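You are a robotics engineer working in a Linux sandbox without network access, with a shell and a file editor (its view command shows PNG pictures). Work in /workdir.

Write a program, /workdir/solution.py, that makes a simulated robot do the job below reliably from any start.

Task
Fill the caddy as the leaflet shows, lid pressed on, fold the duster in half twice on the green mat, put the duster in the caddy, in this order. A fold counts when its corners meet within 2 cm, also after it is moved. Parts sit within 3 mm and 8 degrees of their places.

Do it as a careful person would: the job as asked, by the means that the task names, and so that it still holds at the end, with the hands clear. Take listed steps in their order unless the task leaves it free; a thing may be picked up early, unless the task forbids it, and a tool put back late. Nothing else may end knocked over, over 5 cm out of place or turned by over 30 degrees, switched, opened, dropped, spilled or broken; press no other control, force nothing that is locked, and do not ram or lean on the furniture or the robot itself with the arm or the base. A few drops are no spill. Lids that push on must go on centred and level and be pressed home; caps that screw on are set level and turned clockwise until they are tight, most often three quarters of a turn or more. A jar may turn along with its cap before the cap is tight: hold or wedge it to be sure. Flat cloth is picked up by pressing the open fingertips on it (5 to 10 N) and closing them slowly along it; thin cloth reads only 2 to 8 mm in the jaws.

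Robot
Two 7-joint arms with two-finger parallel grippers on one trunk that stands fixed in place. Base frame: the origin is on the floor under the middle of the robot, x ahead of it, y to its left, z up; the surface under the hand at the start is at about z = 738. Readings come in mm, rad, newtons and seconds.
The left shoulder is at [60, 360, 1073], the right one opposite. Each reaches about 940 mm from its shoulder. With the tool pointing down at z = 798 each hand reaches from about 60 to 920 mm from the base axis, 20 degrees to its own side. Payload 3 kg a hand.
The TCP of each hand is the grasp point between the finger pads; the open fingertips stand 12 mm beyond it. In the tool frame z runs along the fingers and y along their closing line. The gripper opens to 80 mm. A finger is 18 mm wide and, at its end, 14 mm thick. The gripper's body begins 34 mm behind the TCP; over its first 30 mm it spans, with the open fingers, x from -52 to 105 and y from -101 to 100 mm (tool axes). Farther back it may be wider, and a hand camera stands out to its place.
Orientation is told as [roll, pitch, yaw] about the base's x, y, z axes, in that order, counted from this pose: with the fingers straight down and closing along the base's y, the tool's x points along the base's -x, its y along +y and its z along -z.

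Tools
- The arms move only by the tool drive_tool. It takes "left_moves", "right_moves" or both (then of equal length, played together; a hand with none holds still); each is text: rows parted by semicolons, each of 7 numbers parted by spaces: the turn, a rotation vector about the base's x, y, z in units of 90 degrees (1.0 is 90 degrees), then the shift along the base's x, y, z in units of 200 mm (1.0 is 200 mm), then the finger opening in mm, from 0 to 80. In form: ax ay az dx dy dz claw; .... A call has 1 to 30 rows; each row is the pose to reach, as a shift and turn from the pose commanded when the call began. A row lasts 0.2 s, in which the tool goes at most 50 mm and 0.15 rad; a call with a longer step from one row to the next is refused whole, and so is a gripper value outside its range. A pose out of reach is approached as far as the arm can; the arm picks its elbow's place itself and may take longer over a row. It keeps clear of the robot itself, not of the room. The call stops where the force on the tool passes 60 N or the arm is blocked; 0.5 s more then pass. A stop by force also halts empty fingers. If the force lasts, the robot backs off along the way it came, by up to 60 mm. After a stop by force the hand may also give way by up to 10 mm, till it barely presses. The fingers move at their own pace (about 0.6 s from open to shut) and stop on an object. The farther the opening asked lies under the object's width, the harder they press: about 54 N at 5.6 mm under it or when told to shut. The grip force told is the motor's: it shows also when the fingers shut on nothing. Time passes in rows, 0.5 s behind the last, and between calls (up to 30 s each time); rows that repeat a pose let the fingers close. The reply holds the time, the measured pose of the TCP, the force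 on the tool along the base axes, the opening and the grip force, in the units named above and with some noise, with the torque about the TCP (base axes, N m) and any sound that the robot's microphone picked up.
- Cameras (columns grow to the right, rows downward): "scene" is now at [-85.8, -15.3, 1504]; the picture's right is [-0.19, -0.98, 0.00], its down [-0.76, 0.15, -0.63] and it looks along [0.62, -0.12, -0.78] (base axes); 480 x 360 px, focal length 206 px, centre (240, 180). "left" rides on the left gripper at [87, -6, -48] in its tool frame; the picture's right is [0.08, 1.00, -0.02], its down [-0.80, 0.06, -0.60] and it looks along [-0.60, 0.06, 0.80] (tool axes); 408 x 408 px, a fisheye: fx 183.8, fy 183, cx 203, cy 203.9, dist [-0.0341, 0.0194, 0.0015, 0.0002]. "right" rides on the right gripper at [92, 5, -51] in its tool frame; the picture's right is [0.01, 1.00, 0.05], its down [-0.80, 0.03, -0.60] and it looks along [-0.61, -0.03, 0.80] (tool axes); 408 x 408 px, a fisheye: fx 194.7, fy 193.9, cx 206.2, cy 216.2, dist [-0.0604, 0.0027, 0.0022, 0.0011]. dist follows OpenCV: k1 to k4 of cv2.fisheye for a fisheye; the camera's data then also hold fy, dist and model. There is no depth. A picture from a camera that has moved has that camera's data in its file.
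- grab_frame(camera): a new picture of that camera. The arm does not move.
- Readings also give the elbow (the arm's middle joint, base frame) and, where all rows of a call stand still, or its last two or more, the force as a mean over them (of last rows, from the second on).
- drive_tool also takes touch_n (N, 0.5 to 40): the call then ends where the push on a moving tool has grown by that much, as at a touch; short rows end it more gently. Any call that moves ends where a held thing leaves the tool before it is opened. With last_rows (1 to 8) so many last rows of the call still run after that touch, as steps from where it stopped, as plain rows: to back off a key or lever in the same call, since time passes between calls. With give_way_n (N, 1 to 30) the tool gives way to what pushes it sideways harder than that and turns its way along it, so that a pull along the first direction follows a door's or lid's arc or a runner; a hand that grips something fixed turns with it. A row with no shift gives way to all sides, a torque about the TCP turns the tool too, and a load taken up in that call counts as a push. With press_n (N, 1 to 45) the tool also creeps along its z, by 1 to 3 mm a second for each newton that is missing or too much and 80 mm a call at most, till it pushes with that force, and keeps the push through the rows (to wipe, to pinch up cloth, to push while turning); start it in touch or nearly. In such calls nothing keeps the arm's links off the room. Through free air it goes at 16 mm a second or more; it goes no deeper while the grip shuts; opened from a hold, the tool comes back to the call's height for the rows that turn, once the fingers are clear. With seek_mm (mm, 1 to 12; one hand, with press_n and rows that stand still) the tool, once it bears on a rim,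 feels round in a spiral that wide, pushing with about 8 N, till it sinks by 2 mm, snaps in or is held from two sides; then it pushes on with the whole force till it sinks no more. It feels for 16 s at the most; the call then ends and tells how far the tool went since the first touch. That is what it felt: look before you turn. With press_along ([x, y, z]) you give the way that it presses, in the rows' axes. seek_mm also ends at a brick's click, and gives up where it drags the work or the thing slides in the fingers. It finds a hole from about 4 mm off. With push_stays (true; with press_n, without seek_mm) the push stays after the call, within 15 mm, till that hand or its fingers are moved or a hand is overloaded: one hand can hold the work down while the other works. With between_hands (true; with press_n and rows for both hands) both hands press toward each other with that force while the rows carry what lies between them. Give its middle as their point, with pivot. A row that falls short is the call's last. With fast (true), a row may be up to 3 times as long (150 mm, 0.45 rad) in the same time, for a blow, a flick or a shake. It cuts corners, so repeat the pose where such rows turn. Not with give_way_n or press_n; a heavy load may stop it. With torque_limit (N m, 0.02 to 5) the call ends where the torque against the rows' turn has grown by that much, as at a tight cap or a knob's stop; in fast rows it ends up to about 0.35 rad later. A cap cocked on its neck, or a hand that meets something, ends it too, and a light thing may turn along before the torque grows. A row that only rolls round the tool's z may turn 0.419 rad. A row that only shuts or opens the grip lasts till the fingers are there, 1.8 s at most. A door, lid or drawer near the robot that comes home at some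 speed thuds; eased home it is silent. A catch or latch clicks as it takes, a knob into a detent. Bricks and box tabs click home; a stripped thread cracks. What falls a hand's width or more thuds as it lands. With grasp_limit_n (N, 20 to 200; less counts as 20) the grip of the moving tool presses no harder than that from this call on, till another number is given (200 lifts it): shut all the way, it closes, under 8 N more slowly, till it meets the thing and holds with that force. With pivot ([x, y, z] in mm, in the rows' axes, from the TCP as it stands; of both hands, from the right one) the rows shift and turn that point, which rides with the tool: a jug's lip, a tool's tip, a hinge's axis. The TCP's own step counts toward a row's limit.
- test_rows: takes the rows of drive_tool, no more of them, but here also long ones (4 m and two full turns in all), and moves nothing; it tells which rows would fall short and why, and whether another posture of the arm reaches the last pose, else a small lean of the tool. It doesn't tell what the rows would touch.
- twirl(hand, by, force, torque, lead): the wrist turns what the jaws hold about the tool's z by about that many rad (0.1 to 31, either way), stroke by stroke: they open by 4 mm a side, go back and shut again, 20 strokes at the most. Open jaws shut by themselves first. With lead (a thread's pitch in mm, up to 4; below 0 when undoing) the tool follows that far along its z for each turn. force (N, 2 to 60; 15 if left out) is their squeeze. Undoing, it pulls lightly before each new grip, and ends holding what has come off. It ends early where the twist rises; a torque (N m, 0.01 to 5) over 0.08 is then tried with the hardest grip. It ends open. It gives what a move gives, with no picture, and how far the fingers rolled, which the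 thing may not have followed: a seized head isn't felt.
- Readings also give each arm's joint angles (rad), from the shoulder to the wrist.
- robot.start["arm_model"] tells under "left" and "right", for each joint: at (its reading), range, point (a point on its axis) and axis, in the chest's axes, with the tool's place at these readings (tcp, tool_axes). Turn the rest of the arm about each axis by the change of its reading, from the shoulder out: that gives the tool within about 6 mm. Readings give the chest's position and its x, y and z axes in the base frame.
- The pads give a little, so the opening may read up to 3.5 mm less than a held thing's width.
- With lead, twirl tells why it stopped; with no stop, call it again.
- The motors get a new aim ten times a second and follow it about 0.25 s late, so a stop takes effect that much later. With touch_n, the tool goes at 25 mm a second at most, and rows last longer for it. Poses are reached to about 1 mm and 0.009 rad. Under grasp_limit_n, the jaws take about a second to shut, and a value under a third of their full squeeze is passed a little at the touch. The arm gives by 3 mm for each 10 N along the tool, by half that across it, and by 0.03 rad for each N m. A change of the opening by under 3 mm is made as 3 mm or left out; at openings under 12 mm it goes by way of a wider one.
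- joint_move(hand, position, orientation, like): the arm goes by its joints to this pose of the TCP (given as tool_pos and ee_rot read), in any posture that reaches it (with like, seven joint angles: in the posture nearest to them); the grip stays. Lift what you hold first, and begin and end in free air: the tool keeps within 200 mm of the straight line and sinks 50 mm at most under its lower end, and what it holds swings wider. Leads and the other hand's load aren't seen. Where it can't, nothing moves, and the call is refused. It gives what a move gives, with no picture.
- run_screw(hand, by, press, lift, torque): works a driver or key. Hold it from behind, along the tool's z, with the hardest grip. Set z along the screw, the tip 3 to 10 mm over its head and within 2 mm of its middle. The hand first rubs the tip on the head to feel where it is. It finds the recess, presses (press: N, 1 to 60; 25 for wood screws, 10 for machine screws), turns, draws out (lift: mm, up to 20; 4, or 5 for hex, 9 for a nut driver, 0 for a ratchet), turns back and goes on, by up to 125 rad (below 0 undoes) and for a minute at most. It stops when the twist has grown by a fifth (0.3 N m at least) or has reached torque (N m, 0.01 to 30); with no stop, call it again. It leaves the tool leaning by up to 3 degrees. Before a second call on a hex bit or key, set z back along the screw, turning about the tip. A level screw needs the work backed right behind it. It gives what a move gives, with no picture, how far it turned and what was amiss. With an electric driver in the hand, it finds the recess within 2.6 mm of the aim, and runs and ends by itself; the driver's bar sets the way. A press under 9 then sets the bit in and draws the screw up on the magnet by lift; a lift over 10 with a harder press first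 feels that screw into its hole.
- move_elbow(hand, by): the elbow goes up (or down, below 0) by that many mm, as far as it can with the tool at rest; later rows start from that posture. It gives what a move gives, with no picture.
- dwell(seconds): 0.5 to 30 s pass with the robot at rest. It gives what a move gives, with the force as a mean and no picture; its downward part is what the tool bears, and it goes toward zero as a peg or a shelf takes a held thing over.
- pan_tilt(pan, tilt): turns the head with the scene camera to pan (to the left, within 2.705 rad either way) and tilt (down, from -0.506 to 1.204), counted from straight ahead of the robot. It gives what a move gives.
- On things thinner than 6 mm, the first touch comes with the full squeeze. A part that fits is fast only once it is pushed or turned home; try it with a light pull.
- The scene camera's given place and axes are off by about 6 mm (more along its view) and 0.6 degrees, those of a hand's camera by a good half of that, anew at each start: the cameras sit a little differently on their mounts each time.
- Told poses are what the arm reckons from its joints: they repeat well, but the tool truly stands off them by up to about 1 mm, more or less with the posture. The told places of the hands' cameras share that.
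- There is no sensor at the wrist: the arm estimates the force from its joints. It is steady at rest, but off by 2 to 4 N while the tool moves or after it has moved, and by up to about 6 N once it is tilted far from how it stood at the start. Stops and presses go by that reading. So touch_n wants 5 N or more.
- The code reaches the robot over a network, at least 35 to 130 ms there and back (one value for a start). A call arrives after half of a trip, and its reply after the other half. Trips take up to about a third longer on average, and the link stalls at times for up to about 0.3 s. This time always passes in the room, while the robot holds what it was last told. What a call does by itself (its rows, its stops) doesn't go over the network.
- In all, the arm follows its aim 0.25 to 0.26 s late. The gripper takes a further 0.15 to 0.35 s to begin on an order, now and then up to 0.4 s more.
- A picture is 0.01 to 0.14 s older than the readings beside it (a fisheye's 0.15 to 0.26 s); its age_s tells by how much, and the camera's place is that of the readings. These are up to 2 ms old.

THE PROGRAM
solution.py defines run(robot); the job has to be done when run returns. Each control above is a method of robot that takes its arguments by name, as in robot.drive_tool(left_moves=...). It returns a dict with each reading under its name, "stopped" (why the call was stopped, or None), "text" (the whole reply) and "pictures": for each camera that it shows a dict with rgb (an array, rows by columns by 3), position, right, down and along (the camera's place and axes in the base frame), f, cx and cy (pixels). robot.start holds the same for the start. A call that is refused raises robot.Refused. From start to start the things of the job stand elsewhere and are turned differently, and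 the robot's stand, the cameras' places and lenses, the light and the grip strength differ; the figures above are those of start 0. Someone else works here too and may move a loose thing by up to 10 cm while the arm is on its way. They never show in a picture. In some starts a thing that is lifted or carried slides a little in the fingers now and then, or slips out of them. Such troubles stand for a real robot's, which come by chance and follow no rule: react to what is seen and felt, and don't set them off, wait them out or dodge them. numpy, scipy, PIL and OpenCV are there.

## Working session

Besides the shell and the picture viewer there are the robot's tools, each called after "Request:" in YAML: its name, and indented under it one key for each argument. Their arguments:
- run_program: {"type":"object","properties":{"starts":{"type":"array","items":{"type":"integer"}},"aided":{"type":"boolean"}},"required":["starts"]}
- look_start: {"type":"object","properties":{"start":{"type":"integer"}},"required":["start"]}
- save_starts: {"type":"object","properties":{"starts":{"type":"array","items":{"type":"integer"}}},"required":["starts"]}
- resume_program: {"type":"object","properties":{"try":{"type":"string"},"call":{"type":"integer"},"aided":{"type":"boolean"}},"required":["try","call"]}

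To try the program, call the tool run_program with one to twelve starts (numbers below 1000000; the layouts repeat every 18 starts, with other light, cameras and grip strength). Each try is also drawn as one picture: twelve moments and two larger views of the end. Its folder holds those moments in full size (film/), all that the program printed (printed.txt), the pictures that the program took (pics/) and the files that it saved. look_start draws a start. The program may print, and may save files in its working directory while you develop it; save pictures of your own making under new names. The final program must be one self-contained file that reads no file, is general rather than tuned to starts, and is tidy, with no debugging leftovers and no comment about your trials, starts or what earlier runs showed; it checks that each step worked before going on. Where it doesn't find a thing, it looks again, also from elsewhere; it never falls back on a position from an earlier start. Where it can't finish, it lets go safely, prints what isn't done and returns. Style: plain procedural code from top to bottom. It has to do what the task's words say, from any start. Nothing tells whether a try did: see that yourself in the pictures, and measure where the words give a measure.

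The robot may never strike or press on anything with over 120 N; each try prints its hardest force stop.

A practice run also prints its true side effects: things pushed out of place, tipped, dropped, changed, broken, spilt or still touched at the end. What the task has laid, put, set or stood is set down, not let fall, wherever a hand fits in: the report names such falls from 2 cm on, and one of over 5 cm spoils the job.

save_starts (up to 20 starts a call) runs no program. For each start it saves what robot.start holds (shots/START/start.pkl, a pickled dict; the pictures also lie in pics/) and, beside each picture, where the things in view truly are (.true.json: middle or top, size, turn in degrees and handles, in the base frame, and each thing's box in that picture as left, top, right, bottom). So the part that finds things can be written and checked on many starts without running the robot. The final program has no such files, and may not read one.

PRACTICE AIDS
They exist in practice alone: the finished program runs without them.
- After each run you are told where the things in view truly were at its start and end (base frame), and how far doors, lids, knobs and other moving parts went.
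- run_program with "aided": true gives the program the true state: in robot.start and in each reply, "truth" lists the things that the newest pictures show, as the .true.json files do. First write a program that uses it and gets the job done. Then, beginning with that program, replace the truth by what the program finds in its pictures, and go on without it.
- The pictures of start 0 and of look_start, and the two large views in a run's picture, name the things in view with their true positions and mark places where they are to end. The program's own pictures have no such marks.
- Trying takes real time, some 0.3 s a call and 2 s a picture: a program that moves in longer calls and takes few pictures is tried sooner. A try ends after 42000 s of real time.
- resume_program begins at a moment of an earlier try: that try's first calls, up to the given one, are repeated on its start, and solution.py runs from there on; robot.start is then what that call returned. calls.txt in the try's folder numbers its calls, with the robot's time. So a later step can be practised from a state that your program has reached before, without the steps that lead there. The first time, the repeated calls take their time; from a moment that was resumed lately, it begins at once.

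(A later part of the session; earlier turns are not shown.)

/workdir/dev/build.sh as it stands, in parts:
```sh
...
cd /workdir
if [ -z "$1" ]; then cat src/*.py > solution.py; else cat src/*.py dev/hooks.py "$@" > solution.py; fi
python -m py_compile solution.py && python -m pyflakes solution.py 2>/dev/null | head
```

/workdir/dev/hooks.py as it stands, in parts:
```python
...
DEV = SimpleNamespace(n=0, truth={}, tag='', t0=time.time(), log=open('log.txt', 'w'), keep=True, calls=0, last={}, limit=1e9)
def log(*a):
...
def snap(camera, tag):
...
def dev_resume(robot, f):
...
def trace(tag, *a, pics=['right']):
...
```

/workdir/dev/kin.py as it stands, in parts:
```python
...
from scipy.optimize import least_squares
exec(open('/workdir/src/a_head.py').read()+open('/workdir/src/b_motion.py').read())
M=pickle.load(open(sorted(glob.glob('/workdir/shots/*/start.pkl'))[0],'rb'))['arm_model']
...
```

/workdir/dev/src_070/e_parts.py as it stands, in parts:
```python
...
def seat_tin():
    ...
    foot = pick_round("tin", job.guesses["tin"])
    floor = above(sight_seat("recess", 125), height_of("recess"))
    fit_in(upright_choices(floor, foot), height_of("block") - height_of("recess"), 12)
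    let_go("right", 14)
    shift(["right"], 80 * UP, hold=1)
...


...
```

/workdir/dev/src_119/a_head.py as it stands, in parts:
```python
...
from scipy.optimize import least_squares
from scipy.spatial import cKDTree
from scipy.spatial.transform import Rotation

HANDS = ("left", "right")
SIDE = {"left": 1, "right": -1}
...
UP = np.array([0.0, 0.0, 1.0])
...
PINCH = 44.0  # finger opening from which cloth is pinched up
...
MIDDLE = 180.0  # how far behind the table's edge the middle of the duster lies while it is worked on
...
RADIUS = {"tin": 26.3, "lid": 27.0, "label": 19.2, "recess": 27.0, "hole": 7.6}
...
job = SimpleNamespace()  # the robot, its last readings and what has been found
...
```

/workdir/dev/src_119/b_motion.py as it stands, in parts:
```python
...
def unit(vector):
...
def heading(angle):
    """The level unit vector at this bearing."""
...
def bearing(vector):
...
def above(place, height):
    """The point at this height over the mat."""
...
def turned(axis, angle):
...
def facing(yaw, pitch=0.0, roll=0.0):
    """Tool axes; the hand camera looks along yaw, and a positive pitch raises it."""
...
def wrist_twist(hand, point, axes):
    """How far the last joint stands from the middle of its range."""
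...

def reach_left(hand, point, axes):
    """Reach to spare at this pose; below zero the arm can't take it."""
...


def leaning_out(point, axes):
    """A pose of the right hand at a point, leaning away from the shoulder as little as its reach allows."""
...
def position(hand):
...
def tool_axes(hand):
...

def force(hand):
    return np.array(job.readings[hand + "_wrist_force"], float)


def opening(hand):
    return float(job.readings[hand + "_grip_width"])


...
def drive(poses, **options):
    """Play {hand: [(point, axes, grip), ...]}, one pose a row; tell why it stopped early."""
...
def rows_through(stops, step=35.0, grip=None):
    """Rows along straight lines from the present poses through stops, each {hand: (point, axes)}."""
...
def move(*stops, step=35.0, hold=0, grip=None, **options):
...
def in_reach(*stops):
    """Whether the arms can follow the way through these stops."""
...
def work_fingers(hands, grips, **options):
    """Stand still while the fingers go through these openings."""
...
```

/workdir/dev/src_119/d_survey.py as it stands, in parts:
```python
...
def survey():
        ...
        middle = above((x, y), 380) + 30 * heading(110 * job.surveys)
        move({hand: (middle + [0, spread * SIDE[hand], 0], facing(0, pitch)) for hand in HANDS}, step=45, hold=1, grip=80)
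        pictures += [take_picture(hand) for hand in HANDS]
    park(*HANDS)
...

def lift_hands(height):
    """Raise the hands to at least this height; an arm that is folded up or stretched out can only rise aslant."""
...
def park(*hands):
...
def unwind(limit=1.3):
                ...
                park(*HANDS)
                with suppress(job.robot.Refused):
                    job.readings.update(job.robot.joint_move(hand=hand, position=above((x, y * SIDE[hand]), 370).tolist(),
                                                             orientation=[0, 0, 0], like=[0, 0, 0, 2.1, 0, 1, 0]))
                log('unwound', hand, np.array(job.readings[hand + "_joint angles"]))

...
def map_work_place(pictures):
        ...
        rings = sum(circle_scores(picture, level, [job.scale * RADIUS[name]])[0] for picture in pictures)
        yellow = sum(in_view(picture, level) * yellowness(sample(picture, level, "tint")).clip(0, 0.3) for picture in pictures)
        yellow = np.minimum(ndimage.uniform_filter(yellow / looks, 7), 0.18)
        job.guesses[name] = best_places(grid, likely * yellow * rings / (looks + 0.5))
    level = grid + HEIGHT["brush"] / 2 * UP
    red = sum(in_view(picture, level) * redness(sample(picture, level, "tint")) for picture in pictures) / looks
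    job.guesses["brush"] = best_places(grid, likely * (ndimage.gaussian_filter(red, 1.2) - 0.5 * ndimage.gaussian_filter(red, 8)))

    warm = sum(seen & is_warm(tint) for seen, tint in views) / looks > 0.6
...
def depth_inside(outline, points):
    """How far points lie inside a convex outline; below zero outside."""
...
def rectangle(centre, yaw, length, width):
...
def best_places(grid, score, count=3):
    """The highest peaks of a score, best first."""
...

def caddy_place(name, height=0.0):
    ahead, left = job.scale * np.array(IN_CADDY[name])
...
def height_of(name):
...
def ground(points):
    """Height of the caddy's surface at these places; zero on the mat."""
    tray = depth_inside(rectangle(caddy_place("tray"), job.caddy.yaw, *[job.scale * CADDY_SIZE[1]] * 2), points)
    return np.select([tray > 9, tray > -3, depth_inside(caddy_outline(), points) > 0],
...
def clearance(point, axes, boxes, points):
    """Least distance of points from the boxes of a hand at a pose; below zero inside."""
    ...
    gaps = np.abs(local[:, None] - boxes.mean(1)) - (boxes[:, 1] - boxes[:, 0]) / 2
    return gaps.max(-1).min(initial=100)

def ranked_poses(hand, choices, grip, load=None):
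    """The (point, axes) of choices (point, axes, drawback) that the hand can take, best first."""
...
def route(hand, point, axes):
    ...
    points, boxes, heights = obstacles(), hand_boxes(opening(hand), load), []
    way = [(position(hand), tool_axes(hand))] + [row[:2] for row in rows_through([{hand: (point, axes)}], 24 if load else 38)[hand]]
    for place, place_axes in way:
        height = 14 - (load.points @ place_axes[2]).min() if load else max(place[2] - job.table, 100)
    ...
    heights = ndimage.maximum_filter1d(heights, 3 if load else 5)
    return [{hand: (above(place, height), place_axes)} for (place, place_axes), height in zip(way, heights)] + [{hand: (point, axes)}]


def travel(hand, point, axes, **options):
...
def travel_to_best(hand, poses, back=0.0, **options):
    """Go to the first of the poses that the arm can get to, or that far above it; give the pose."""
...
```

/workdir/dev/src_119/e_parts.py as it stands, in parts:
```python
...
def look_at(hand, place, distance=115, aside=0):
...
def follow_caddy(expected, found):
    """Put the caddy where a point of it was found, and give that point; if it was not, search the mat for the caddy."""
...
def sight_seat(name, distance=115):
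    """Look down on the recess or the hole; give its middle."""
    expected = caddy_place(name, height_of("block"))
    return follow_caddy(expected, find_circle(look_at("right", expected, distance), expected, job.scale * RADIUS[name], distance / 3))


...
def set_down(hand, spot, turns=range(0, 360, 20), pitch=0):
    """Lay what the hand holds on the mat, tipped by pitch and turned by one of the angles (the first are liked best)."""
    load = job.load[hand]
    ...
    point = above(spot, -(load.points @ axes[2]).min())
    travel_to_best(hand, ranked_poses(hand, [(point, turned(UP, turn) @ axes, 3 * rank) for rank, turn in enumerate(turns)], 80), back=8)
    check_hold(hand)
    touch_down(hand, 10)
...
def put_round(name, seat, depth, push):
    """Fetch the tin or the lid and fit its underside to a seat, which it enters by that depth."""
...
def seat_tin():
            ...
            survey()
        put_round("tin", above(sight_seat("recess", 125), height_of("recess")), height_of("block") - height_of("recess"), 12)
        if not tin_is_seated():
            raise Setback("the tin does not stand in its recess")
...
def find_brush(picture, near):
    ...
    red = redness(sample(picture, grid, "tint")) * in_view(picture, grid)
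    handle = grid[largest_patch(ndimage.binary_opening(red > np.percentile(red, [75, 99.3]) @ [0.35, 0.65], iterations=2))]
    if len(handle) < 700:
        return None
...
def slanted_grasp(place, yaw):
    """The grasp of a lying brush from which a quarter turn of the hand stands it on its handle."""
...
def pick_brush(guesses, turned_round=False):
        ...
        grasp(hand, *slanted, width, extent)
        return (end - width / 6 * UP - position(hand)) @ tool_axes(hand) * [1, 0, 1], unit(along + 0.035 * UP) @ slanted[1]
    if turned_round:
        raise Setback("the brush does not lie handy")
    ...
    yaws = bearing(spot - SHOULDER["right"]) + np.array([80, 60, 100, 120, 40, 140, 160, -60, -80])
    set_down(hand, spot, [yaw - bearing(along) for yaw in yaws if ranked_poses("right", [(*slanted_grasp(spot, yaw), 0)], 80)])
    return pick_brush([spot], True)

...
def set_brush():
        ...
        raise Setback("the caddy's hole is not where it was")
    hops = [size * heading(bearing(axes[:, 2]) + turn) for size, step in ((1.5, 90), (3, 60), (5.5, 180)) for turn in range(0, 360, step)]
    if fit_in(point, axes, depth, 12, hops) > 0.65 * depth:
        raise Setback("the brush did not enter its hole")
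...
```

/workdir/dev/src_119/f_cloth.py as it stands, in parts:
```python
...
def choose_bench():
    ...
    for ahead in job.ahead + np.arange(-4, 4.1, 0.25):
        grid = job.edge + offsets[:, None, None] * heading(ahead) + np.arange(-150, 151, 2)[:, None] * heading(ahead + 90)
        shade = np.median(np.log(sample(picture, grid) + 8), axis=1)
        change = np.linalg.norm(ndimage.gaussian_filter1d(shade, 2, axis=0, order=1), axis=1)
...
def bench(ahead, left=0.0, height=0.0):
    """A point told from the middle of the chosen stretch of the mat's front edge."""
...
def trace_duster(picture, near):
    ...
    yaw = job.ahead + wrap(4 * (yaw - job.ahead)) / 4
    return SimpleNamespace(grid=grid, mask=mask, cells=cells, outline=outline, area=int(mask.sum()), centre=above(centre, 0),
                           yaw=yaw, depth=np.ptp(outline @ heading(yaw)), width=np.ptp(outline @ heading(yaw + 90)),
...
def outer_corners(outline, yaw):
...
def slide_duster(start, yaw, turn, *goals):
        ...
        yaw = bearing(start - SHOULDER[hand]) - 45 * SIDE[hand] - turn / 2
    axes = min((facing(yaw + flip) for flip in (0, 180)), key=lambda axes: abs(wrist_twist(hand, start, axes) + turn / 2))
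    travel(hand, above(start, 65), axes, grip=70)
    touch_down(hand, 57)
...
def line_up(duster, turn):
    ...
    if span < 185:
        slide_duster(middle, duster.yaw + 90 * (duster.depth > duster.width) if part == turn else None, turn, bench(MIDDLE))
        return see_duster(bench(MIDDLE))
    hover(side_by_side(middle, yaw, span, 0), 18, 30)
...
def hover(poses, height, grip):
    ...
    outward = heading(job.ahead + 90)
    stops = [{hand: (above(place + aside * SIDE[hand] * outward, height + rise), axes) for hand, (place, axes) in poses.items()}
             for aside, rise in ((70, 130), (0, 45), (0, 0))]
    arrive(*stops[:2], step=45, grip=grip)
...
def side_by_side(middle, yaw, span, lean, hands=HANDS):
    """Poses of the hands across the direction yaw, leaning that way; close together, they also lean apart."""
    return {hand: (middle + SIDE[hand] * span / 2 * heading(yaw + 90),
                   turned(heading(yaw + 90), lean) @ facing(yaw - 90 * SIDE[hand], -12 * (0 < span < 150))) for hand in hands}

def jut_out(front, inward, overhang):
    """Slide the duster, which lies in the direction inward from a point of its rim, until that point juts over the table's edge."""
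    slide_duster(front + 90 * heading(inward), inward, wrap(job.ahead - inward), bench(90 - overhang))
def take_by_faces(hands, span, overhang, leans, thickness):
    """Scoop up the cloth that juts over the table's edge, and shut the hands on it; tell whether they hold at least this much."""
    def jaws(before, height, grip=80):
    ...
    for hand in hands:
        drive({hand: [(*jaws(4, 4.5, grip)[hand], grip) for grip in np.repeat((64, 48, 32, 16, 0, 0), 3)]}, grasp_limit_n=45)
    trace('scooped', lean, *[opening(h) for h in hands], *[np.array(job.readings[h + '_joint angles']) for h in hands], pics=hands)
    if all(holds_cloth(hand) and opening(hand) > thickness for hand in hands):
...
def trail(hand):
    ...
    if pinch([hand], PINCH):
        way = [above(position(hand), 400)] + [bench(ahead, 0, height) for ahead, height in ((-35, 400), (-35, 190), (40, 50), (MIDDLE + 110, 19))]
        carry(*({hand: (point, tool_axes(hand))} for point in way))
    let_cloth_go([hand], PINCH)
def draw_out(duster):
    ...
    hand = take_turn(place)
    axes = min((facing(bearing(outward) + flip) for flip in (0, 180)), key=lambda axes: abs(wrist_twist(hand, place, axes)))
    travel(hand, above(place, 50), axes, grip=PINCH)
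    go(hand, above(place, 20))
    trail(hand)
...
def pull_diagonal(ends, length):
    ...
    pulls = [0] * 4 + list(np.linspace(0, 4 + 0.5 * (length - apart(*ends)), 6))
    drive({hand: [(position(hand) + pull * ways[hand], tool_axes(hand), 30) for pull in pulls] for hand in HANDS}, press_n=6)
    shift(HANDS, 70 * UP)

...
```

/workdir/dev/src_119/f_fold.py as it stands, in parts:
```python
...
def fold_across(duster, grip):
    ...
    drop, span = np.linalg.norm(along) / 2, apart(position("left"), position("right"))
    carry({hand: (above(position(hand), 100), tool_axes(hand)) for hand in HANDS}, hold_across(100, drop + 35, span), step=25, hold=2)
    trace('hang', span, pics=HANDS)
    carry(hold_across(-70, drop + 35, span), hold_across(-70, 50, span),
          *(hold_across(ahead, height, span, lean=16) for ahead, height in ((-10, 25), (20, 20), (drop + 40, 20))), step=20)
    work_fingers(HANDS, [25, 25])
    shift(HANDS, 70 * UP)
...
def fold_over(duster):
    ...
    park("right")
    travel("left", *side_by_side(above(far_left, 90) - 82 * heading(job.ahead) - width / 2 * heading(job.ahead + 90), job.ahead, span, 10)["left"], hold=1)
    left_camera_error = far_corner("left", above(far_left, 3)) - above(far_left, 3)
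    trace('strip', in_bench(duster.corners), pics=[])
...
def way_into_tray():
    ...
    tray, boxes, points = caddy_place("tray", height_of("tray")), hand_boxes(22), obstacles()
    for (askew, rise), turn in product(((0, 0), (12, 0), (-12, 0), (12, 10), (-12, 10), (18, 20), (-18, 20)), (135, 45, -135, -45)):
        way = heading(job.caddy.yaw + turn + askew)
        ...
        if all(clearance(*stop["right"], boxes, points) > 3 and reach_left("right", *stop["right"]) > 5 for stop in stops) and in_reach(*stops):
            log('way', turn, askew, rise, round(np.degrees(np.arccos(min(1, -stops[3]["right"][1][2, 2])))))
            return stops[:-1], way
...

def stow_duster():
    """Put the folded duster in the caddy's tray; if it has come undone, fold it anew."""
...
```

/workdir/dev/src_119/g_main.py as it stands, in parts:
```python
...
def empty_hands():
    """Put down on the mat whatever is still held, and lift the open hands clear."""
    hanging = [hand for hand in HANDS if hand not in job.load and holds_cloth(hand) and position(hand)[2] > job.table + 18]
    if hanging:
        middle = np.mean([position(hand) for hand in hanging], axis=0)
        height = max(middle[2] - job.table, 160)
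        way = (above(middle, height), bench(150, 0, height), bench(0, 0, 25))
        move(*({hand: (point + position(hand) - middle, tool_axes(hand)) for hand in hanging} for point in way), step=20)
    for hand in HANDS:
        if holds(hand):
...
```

```bash
cd /workdir && cat > tmp/e.py <<'EOF'
exec(open('dev/sub.py').read())
sub('src/a_head.py','from scipy.spatial import cKDTree\n','')
cut('src/b_motion.py','def force(','def opening(')
s=open('dev/hooks.py').read()
if 'def force(' not in s: open('dev/hooks.py','w').write(s.rstrip('\n')+'\ndef force(hand): return np.array(job.readings[hand + "_wrist_force"], float)\n')
D='src/d_survey.py'; E='src/e_parts.py'; C='src/f_cloth.py'; F='src/f_fold.py'; G='src/g_main.py'
sub(D,'''        move({hand: (middle + [0, spread * SIDE[hand], 0], facing(0, pitch)) for hand in HANDS}, step=45, hold=1, grip=80)
''','''        poses = {hand: (middle + [0, spread * SIDE[hand], 0], facing(0, pitch)) for hand in HANDS}
        move(poses, step=45, hold=1, grip=80)
''')
cut(D,'                with suppress(job.robot.Refused):',"                log('unwound'",'''                place = above((x, y * SIDE[hand]), 370).tolist()
                with suppress(job.robot.Refused):
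                    job.readings.update(job.robot.joint_move(hand=hand, position=place, orientation=[0, 0, 0],
                                                             like=[0, 0, 0, 2.1, 0, 1, 0]))
''')
sub(D,'''        yellow = sum(in_view(picture, level) * yellowness(sample(picture, level, "tint")).clip(0, 0.3) for picture in pictures)
''','''        yellow = sum(in_view(picture, level) * yellowness(sample(picture, level, "tint")).clip(0, 0.3)
                     for picture in pictures)
''')
sub(D,'''    job.guesses["brush"] = best_places(grid, likely * (ndimage.gaussian_filter(red, 1.2) - 0.5 * ndimage.gaussian_filter(red, 8)))
''','''    red = ndimage.gaussian_filter(red, 1.2) - 0.5 * ndimage.gaussian_filter(red, 8)
    job.guesses["brush"] = best_places(grid, likely * red)
''')
sub(D,'''    way = [(position(hand), tool_axes(hand))] + [row[:2] for row in rows_through([{hand: (point, axes)}], 24 if load else 38)[hand]]
''','''    rows = rows_through([{hand: (point, axes)}], 24 if load else 38)[hand]
    way = [(position(hand), tool_axes(hand))] + [row[:2] for row in rows]
''')
sub(D,'''    return [{hand: (above(place, height), place_axes)} for (place, place_axes), height in zip(way, heights)] + [{hand: (point, axes)}]
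''','''    stops = [{hand: (above(place, height), place_axes)} for (place, place_axes), height in zip(way, heights)]
    return stops + [{hand: (point, axes)}]
''')
sub(E,'''    return follow_caddy(expected, find_circle(look_at("right", expected, distance), expected, job.scale * RADIUS[name], distance / 3))
''','''    picture = look_at("right", expected, distance)
    return follow_caddy(expected, find_circle(picture, expected, job.scale * RADIUS[name], distance / 3))
''')
sub(E,'turned by one of the angles (the first are liked best).','turned by one of the angles, the first if it can.')
sub(E,'''    travel_to_best(hand, ranked_poses(hand, [(point, turned(UP, turn) @ axes, 3 * rank) for rank, turn in enumerate(turns)], 80), back=8)
''','''    choices = [(point, turned(UP, turn) @ axes, 3 * rank) for rank, turn in enumerate(turns)]
    travel_to_best(hand, ranked_poses(hand, choices, 80), back=8)
''')
sub(E,'''        put_round("tin", above(sight_seat("recess", 125), height_of("recess")), height_of("block") - height_of("recess"), 12)
''','''        floor = above(sight_seat("recess", 125), height_of("recess"))
        put_round("tin", floor, height_of("block") - height_of("recess"), 12)
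''')
sub(E,'''    handle = grid[largest_patch(ndimage.binary_opening(red > np.percentile(red, [75, 99.3]) @ [0.35, 0.65], iterations=2))]
''','''    threshold = np.percentile(red, [75, 99.3]) @ [0.35, 0.65]
    handle = grid[largest_patch(ndimage.binary_opening(red > threshold, iterations=2))]
''')
sub(E,'''        return (end - width / 6 * UP - position(hand)) @ tool_axes(hand) * [1, 0, 1], unit(along + 0.035 * UP) @ slanted[1]
''','''        return ((end - width / 6 * UP - position(hand)) @ tool_axes(hand) * [1, 0, 1],
                unit(along + 0.035 * UP) @ slanted[1])
''')
sub(E,'''    set_down(hand, spot, [yaw - bearing(along) for yaw in yaws if ranked_poses("right", [(*slanted_grasp(spot, yaw), 0)], 80)])
''','''    handy = [yaw - bearing(along) for yaw in yaws if ranked_poses("right", [(*slanted_grasp(spot, yaw), 0)], 80)]
    set_down(hand, spot, handy)
''')
sub(E,'''+ turn) for size, step in ((1.5, 90)''','''+ turn)
            for size, step in ((1.5, 90)''')
sub(C,'''        grid = job.edge + offsets[:, None, None] * heading(ahead) + np.arange(-150, 151, 2)[:, None] * heading(ahead + 90)
''','''        line = job.edge + np.arange(-150, 151, 2)[:, None] * heading(ahead + 90)
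        grid = line + offsets[:, None, None] * heading(ahead)
''')
cut(C,'    return SimpleNamespace(grid=grid','                           whole=','''    return SimpleNamespace(grid=grid, mask=mask, outline=outline, area=int(mask.sum()), centre=above(centre, 0),
                           yaw=yaw, depth=np.ptp(outline @ heading(yaw)), width=np.ptp(outline @ heading(yaw + 90)),
                           corners=outer_corners(outline, yaw), eye=picture["place"],
''')
sub(C,'''    axes = min((facing(yaw + flip) for flip in (0, 180)), key=lambda axes: abs(wrist_twist(hand, start, axes) + turn / 2))
''','''    axes = easy_way_round(hand, start, yaw, turn)
''')
sub(C,'''    axes = min((facing(bearing(outward) + flip) for flip in (0, 180)), key=lambda axes: abs(wrist_twist(hand, place, axes)))
    travel(hand, above(place, 50), axes, grip=PINCH)
''','''    travel(hand, above(place, 50), easy_way_round(hand, place, bearing(outward)), grip=PINCH)
''')
sub('src/b_motion.py','''def reach_left(''','''def easy_way_round(hand, point, yaw, turn=0.0):
    """Upright tool axes at this yaw or opposite, whichever leaves the wrist more room for a turn."""
    return min(facing(yaw), facing(yaw + 180), key=lambda axes: abs(wrist_twist(hand, point, axes) + turn / 2))


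def reach_left(''')
sub(C,'''        slide_duster(middle, duster.yaw + 90 * (duster.depth > duster.width) if part == turn else None, turn, bench(MIDDLE))
''','''        lengthwise = duster.yaw + 90 * (duster.depth > duster.width)
        slide_duster(middle, lengthwise if part == turn else None, turn, bench(MIDDLE))
''')
sub(C,'''height + rise), axes) for hand, (place, axes) in poses.items()}
             for aside''','''height + rise), axes)
              for hand, (place, axes) in poses.items()} for aside''')
cut(C,'    return {hand: (middle + SIDE[hand] * span / 2','def jut_out','''    across, pitch = heading(yaw + 90), -12 if 0 < span < 150 else 0
    return {hand: (middle + SIDE[hand] * span / 2 * across, turned(across, lean) @ facing(yaw - 90 * SIDE[hand], pitch))
            for hand in hands}


''')
sub(C,'''Slide the duster, which lies in the direction inward from a point of its rim, until that point juts over the table's edge.''','''Slide the duster until a point of its rim, from which it lies inward, juts over the table's edge.''')
sub(C,'''Scoop up the cloth that juts over the table's edge, and shut the hands on it; tell whether they hold at least this much.''','''Scoop up the cloth that juts over the table's edge and grip it; tell whether each hand holds this thickness.''')
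sub(C,'''        drive({hand: [(*jaws(4, 4.5, grip)[hand], grip) for grip in np.repeat((64, 48, 32, 16, 0, 0), 3)]}, grasp_limit_n=45)
''','''        rows = [(*jaws(4, 4.5, grip)[hand], grip) for grip in np.repeat((64, 48, 32, 16, 0, 0), 3)]
        drive({hand: rows}, grasp_limit_n=45)
''')
sub(C,'''        way = [above(position(hand), 400)] + [bench(ahead, 0, height) for ahead, height in ((-35, 400), (-35, 190), (40, 50), (MIDDLE + 110, 19))]
''','''        way = (above(position(hand), 400), bench(-35, 0, 400), bench(-35, 0, 190), bench(40, 0, 50),
               bench(MIDDLE + 110, 0, 19))
''')
sub(C,'''    drive({hand: [(position(hand) + pull * ways[hand], tool_axes(hand), 30) for pull in pulls] for hand in HANDS}, press_n=6)
''','''    rows = {hand: [(position(hand) + pull * ways[hand], tool_axes(hand), 30) for pull in pulls] for hand in HANDS}
    drive(rows, press_n=6)
''')
sub(F,'''    carry({hand: (above(position(hand), 100), tool_axes(hand)) for hand in HANDS}, hold_across(100, drop + 35, span), step=25, hold=2)
''','''    lifted = {hand: (above(position(hand), 100), tool_axes(hand)) for hand in HANDS}
    carry(lifted, hold_across(100, drop + 35, span), step=25, hold=2)
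''')
cut(F,'    carry(hold_across(-70, drop + 35','    work_fingers(HANDS, [25, 25])','''    back = [hold_across(ahead, height, span, lean=16) for ahead, height in ((-10, 25), (20, 20), (drop + 40, 20))]
    carry(hold_across(-70, drop + 35, span), hold_across(-70, 50, span), *back, step=20)
''')
sub(F,'''    travel("left", *side_by_side(above(far_left, 90) - 82 * heading(job.ahead) - width / 2 * heading(job.ahead + 90), job.ahead, span, 10)["left"], hold=1)
''','''    lookout = above(far_left, 90) - 82 * heading(job.ahead) - width / 2 * heading(job.ahead + 90)
    travel("left", *side_by_side(lookout, job.ahead, span, 10)["left"], hold=1)
''')
cut(F,'    for (askew, rise), turn in product(',"            log('way'",'''    easings = ((0, 0), (12, 0), (-12, 0), (12, 10), (-12, 10), (18, 20), (-18, 20))
    for (askew, rise), turn in product(easings, (135, 45, -135, -45)):
        way = heading(job.caddy.yaw + turn + askew)
        path = ((-105, 265), (-105, 190), (-75, 160), (50 - rise, 28 + rise), (90 - rise, 50 + rise))
        poses = [leaning_out(tray + ahead * way + height * UP, facing(bearing(way) - 90)) for ahead, height in path]
        stops = [{"right": pose} for pose in poses]
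        roomy = all(clearance(*pose, boxes, points) > 3 and reach_left("right", *pose) > 5 for pose in poses)
        if roomy and in_reach(*stops):
''')
sub(G,'''    hanging = [hand for hand in HANDS if hand not in job.load and holds_cloth(hand) and position(hand)[2] > job.table + 18]
''','''    hanging = [hand for hand in HANDS
               if hand not in job.load and holds_cloth(hand) and position(hand)[2] > job.table + 18]
''')
sub(G,'''        move(*({hand: (point + position(hand) - middle, tool_axes(hand)) for hand in hanging} for point in way), step=20)
''','''        stops = [{hand: (point + position(hand) - middle, tool_axes(hand)) for hand in hanging} for point in way]
        move(*stops, step=20)
''')
EOF
python tmp/e.py && python dev/final.py && grep -n "\.cells" solution.py; awk 'length>120' solution.py; sed -n '/^def empty_hands/,$p' solution.py | tail -32
```

```text
undefined set() unused set()
1569 lines; over 120: 0 max 120
                set_down(hand, spot)
            except Setback:
                touch_down(hand, position(hand)[2] - job.table - TIP - 2)
        let_go(hand)
        go(hand, above(position(hand), max(position(hand)[2] - job.table, 200)))


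def persist(step, attempts):
    """Try a step until it has worked."""
    for attempt in range(attempts):
        try:
            return step()
        except (Setback, job.robot.Refused) as setback:
            empty_hands()
            if attempt == attempts - 1:
                raise


def run(robot):
    vars(job).update(robot=robot, readings=dict(robot.start), grip={hand: 80.0 for hand in HANDS}, load={},
                     camera_error={hand: np.zeros(6) for hand in HANDS}, mat_tint={},
                     table=740.0, scale=1.0, surveys=0, stowed={}, caddy=None, empty_tray=None)
    steps = [(find_caddy, 3, "find the caddy"), (seat_tin, 7, "seat the tin"), (close_tin, 7, "press the lid on"),
             (stand_brush, 7, "stand the brush"), (fold_once, 6, "fold the duster in half"),
             (fold_again, 5, "fold it in half again"), (stow_duster, 4, "put the duster in the caddy")]
    for done, (step, attempts, _) in enumerate(steps):
        try:
            persist(step, attempts)
        except (Setback, robot.Refused) as setback:
            print(f"Stopped: {setback}. Not done: {', '.join(words for _, _, words in steps[done:])}.")
            return
    print("The caddy is filled and the folded duster lies in it.")
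```

```bash
cd /workdir && cat > tmp/e.py <<'EOF'
exec(open('dev/sub.py').read())
sub('src/g_main.py','''            empty_hands()
            if attempt''','''            print(f"Attempt {attempt + 1} to {step.__name__.replace('_', ' ')} failed: {setback}.")
            empty_hands()
            if attempt''')
EOF
python tmp/e.py && python dev/final.py && python -c "import solution" && grep -c "log(\|trace(" solution.py; grep -n "log(\|trace(\|truth\|open(" solution.py | cut -c1-110
```

```text
undefined set() unused set()
1570 lines; over 120: 0 max 120
3
237:    shade = np.log(cv2.GaussianBlur(picture["rgb"].astype(np.float32), (0, 0), 0.7) + 8)
317:    view = cv2.GaussianBlur(np.log(sample(picture, grid) + 12), (0, 0), max(0.75 / cell, 0.6))
1045:        shade = np.median(np.log(sample(picture, grid) + 8), axis=1)
```

Request:
run_program:
  starts: [1013,1019]

```text
start 1013: the program ran to its end; ended at 843 s after 487 calls; force stops 0; side effects: none; picture: runs/120_start1013/film.png
truly, at the start (base frame, mm): wax tin middle [673.0, 106.0, 755.0], turned 174.0 degrees; wax brush middle [559.0, 245.0, 743.0], turned -154.0 degrees; tin lid middle [783.0, 326.0, 740.0], turned 39.0 degrees; duster middle [474.0, 113.0, 750.0], its own corners [[538.0, 211.0, 735.0], [567.0, 152.0, 756.0], [413.0, 39.0, 735.0], [387.0, 166.0, 735.0]], 26% lying open; green mat top [782.0, 21.0, 734.0], turned -56.0 degrees; caddy top [898.0, -287.0, 740.0], turned -54.0 degrees; caddy middle [868.0, -309.0, 749.0], turned -54.0 degrees
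truly, at the end (base frame, mm): wax tin middle [753.0, -341.0, 767.0], turned -165.0 degrees; wax brush middle [817.0, -423.0, 800.0], turned 53.0 degrees; tin lid middle [753.0, -341.0, 786.0], turned 115.0 degrees; duster middle [921.0, -297.0, 746.0], its own corners [[892.0, -208.0, 747.0], [894.0, -203.0, 744.0], [902.0, -205.0, 742.0], [905.0, -202.0, 741.0]], 26% lying open; green mat top [782.0, 21.0, 734.0], turned -56.0 degrees; caddy top [899.0, -286.0, 740.0], turned -52.0 degrees
The caddy is filled and the folded duster lies in it.

start 1019: the program ran to its end; ended at 816 s after 472 calls; force stops 0; side effects: none; picture: runs/120_start1019/film.png
truly, at the start (base frame, mm): wax tin middle [807.0, 125.0, 764.0], turned 43.0 degrees; wax brush middle [637.0, 148.0, 753.0], turned -3.0 degrees; tin lid middle [572.0, -24.0, 750.0], turned 38.0 degrees; duster middle [484.0, 120.0, 760.0], its own corners [[601.0, 132.0, 745.0], [566.0, 69.0, 758.0], [379.0, 121.0, 745.0], [454.0, 218.0, 745.0]], 26% lying open; green mat top [633.0, -169.0, 744.0], turned -102.0 degrees; caddy top [486.0, -431.0, 750.0], turned -108.0 degrees; caddy middle [453.0, -420.0, 759.0], turned -108.0 degrees; waxing caddy leaflet middle [795.0, -324.0, 878.0], turned -101.0 degrees
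truly, at the end (base frame, mm): wax tin middle [368.0, -347.0, 775.0], turned 57.0 degrees; wax brush middle [337.0, -439.0, 806.0], turned 147.0 degrees; tin lid middle [368.0, -347.0, 793.0], turned 30.0 degrees; duster middle [486.0, -435.0, 758.0], its own corners [[450.0, -355.0, 760.0], [452.0, -349.0, 758.0], [446.0, -345.0, 752.0], [454.0, -345.0, 751.0]], 26% lying open; green mat top [633.0, -169.0, 744.0], turned -102.0 degrees; caddy top [486.0, -431.0, 750.0], turned -108.0 degrees; caddy middle [453.0, -420.0, 759.0], turned -108.0 degrees; ladder rung middle [438.0, -675.0, 857.0], turned -102.0 degrees; ladder rung middle [376.0, -662.0, 857.0], turned -102.0 degrees; ladder rung middle [314.0, -648.0, 857.0], turned -102.0 degrees; rung stand middle [376.0, -662.0, 761.0], turned -12.0 degrees; waxing caddy leaflet middle [795.0, -324.0, 878.0], turned -101.0 degrees
The caddy is filled and the folded duster lies in it.
```

```bash
cd /workdir && ls runs/120_start1013 runs/120_start1013/film; head -c 600 runs/120_start1013/printed.txt; ls runs/120_start1013/pics | tail -4; ls runs/*.* 2>/dev/null | head
```

```text
runs/120_start1013:
calls.txt
film
film.png
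pics
printed.txt
solution.py

runs/120_start1013/film:
00_0s.png
01_39s.png
02_69s.png
03_106s.png
04_157s.png
05_198s.png
06_275s.png
07_342s.png
08_485s.png
09_667s.png
10_743s.png
11_843s.png
The caddy is filled and the folded duster lies in it.
516_right.json
516_right.png
538_right.json
538_right.png
```

View /workdir/runs/120_start1013/film.png

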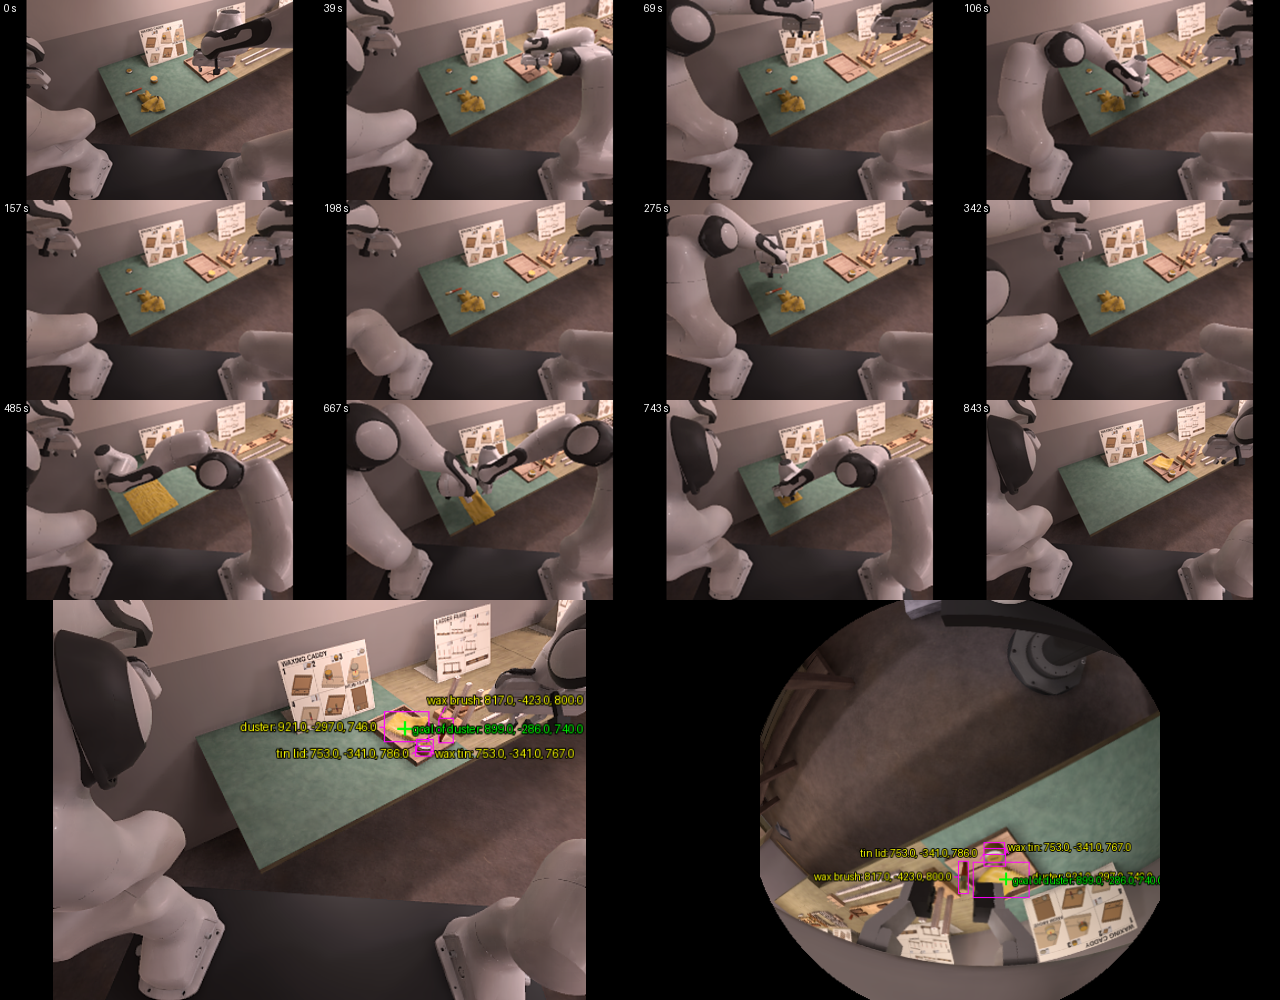

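```bash
cd /workdir && cat > dev/ends.py <<'EOF'
import sys,glob,cv2,numpy as np
tiles=[]
for r in sys.argv[1:]:
  for d in sorted(glob.glob(f'/workdir/runs/{r}*')):
    f=sorted(glob.glob(d+'/pics/*right.png'),key=lambda f:int(f.split('/')[-1].split('_')[0]))[-1]
    im=cv2.imread(f)[:330,20:390].copy(); cv2.putText(im,d.split('start')[1],(2,16),0,0.6,(255,255,255)); tiles.append(im)
while len(tiles)%4: tiles.append(np.zeros_like(tiles[0]))
cv2.imwrite('/workdir/tmp/ends.png',np.vstack([np.hstack(tiles[i:i+4]) for i in range(0,len(tiles),4)]))
EOF
python dev/ends.py 120
```

```text
(no output)
```

View /workdir/tmp/ends.png

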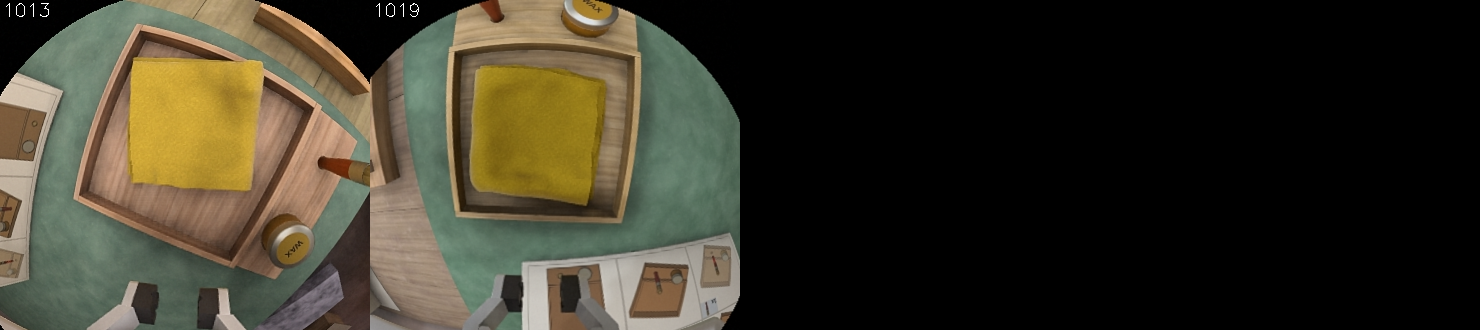

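```bash
cd /workdir && ls runs | tail -2 && grep "STOWED" runs/118*/log.txt | cut -c15-60 | tr '\n' ' '; cp -r src dev/src_120; cp solution.py dev/solution_120.py; cat > tmp/e.py <<'EOF'
exec(open('dev/sub.py').read())
F='src/f_fold.py'
cut(F,'def stow_duster','', '''def tray_margin(cloth):
    """How far these places stay inside the tray's outer walls."""
    return depth_inside(tray_outline(), cloth).min(initial=100)


def settle_in_tray(cloth):
    """Press on the duster, which covers these places, and slide it square into the middle of the tray."""
    middle, _, yaw = cv2.minAreaRect(cloth[:, :2].astype(np.float32))
    turn, height = turned(UP, wrap(4 * (job.caddy.yaw - yaw)) / 4), height_of("tray") + 20
    choices = [(above(middle, height), facing(yaw, pitch), pitch)
               for yaw, pitch in product(range(0, 360, 10), (0, 12, 22, 30))
               if ranked_poses("right", [(caddy_place("tray", height), turn @ facing(yaw, pitch), 0)], 70)]
    _, axes = travel_to_best("right", ranked_poses("right", choices, 70), back=25, grip=70)
    touch_down("right", 35)
    goal = caddy_place("tray", position("right")[2] - job.table)
    log('settle', goal - position("right"), wrap(4 * (job.caddy.yaw - yaw)) / 4, np.degrees(np.arccos(-axes[2, 2])), goal[2] - job.table)
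    go("right", goal, turn @ axes, step=4, press_n=5, press_along=[0, 0, -1])
    shift(["right"], 70 * UP)


def stow_duster():
    """Put the folded duster in the caddy's tray; if it has come undone, fold it anew."""
    lift_hands(150)
    park("left")
    job.empty_tray = job.empty_tray or see_empty_tray()
    if len(cloth_in_tray()) < 1000:
        if folds_of(see_duster(bench(MIDDLE), 280)) != 2:
            fold_again()
        lift_by_corners()
        lay_in_tray()
    cloth = cloth_in_tray()
    if len(cloth) >= 1000 and tray_margin(cloth) < 12:
        trace('PUT', tray_margin(cloth), pics=[])
        with suppress(Setback):
            settle_in_tray(cloth)
        cloth = cloth_in_tray()
    if len(cloth) < 1000:
        raise Setback("the duster does not lie in the tray")
    sides = cv2.minAreaRect(cloth[:, :2].astype(np.float32))[1]
    trace('STOWED', tray_margin(cloth), np.array(sides), pics=[])
    if tray_margin(cloth) < -10 or np.abs(np.array(sides) - DUSTER / 2).max() > 35:
        choices = [(above(cloth.mean(0), height_of("tray") + 35), facing(yaw), 0) for yaw in range(0, 360, 15)]
        travel_to_best("right", ranked_poses("right", choices, PINCH), grip=PINCH)
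        trail("right")
        raise Setback("the duster did not lie folded in the tray")
    park("right")
''')
sub(F,'.min(initial=100)','.min()')
D='src/d_survey.py'
sub(D,'''def caddy_place(''','''def tray_outline():
    return rectangle(caddy_place("tray"), job.caddy.yaw, job.scale * CADDY_SIZE[1], job.scale * CADDY_SIZE[1])


def caddy_place(''')
sub(D,'depth_inside(rectangle(caddy_place("tray"), job.caddy.yaw, *[job.scale * CADDY_SIZE[1]] * 2), points)','depth_inside(tray_outline(), points)')
EOF
grep -c "def settle_in_tray" src/f_fold.py; python tmp/e.py; cat > dev/x_stow.py <<'EOF'
import glob
def run(robot):
    s = os.getcwd().split('start')[-1]
    try:
        dev_resume(robot, sorted(glob.glob(f'/workdir/runs/*_start{s}/snap*end.pkl'))[0][14:]); DEV.limit = job.readings['time_s'] + 300; DEV.short = 1
        persist(stow_duster, 1)
    except Exception as e:
        log('CRASH', traceback.format_exc()[-600:])
    snap('right', 'end')
EOF
dev/build.sh dev/x_stow.py; tail -3 runs/118_start203/calls.txt; tail -3 runs/118_start213/calls.txt
```

```text
120_start1013
120_start1019
197/log.txt:[627 1081] STOWED 25.36 [141.,145. 198/log.txt:[500 834] STOWED 20.47 [148.,140.] 199/log.txt:[483 807] STOWED 26.25 [145.9,142. 200/log.txt:[545 959] STOWED 17.22 [143.5,146. 201/log.txt:[453 816] STOWED 37.87 [148.7,148. 203/log.txt:[491 902] STOWED 5.23 [144.1,144.5 204/log.txt:[536 938] STOWED 29.85 [145.,141.9 205/log.txt:[635 1068] STOWED 23.97 [143.7,145 206/log.txt:[622 1089] STOWED 28.49 [139.5,146 207/log.txt:[472 845] STOWED 18.69 [148.4,143. 208/log.txt:[588 1017] STOWED 31.53 [152.9,142 213/log.txt:[519 899] STOWED 26.26 [142.8,137. 0
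491 902.0 s grab_frame
492 907.3 s drive_tool
493 907.4 s grab_frame
519 899.1 s grab_frame
520 904.0 s drive_tool
521 904.1 s grab_frame
```

Request:
resume_program:
  try: "118_start203"
  call: 491
  aided: true

```text
start 203: the program ran to its end; ended at 923 s after 14 calls; force stops 0; side effects: none; picture: runs/121_start203/film.png
truly, at the start (base frame, mm): wax tin middle [673.0, 106.0, 755.0], turned 174.0 degrees; wax brush middle [559.0, 245.0, 743.0], turned -154.0 degrees; tin lid middle [783.0, 326.0, 740.0], turned 39.0 degrees; duster middle [474.0, 113.0, 750.0], its own corners [[538.0, 211.0, 735.0], [567.0, 152.0, 756.0], [413.0, 39.0, 735.0], [387.0, 166.0, 735.0]], 26% lying open; green mat top [782.0, 21.0, 734.0], turned -56.0 degrees; caddy top [898.0, -287.0, 740.0], turned -54.0 degrees; caddy middle [868.0, -309.0, 749.0], turned -54.0 degrees
truly, at the end (base frame, mm): wax tin middle [751.0, -337.0, 767.0], turned -166.0 degrees; wax brush middle [811.0, -421.0, 800.0], turned 55.0 degrees; tin lid middle [751.0, -337.0, 786.0], turned 124.0 degrees; duster middle [897.0, -282.0, 743.0], its own corners [[910.0, -189.0, 742.0], [907.0, -190.0, 741.0], [904.0, -191.0, 745.0], [907.0, -186.0, 743.0]], 26% lying open; green mat top [782.0, 21.0, 734.0], turned -56.0 degrees; caddy top [898.0, -287.0, 740.0], turned -54.0 degrees
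```

```bash
cd /workdir && cut -c1-240 runs/121_start203/log.txt; python - <<'EOF'
import glob,cv2,numpy as np
F=sorted(glob.glob('/workdir/runs/121_start203/pics/*right.png'),key=lambda f:int(f.split('/')[-1].split('_')[0]))[-3:-1]
cv2.imwrite('/workdir/tmp/ends.png',np.hstack([cv2.imread(f) for f in F]))
EOF
```

```text
[3 904] contrast 0.94 140.97
[5 906] contrast 0.94 141.00
[5 906] PUT 6.84 | [[323,-469,8],[320,-468,7],[315,-468,11],[320,-464,9]] 0.26 [3,7,6,5,9,4]
[8 913] settle [-20.3,6.,0.] -22.50 30.00 24.80
[12 918] contrast 0.93 141.59
[12 918] STOWED 37.66 [145.2,143.4] | [[337,-469,8],[334,-468,7],[331,-467,11],[336,-465,9]] 0.26 [3,6,5,4,7,4]
```

View /workdir/tmp/ends.png

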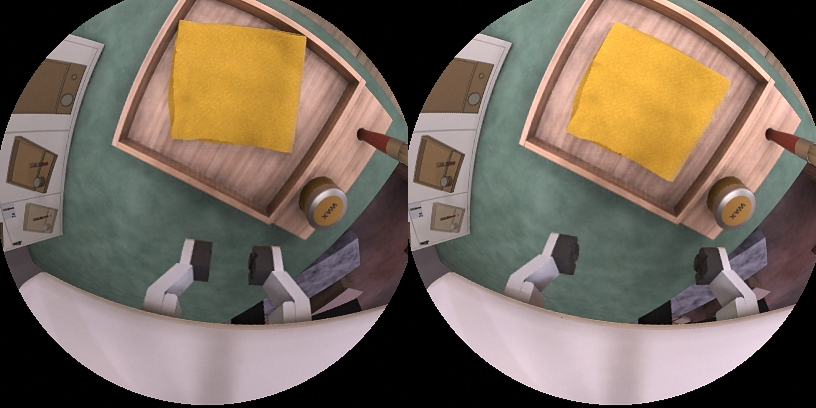

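```bash
cd /workdir && python dev/final.py && python -c "import solution" && cp solution.py dev/solution_122.py && cp -r src dev/src_122 && md5sum solution.py
```

```text
undefined set() unused set()
1595 lines; over 120: 0 max 120
5a454b12dd9f8ad823530877dcf2c6ff  solution.py
```

```bash
cd /workdir && md5sum solution.py dev/solution_122.py && ls runs | tail -2
```

```text
5a454b12dd9f8ad823530877dcf2c6ff  solution.py
5a454b12dd9f8ad823530877dcf2c6ff  dev/solution_122.py
120_start1019
121_start203
```

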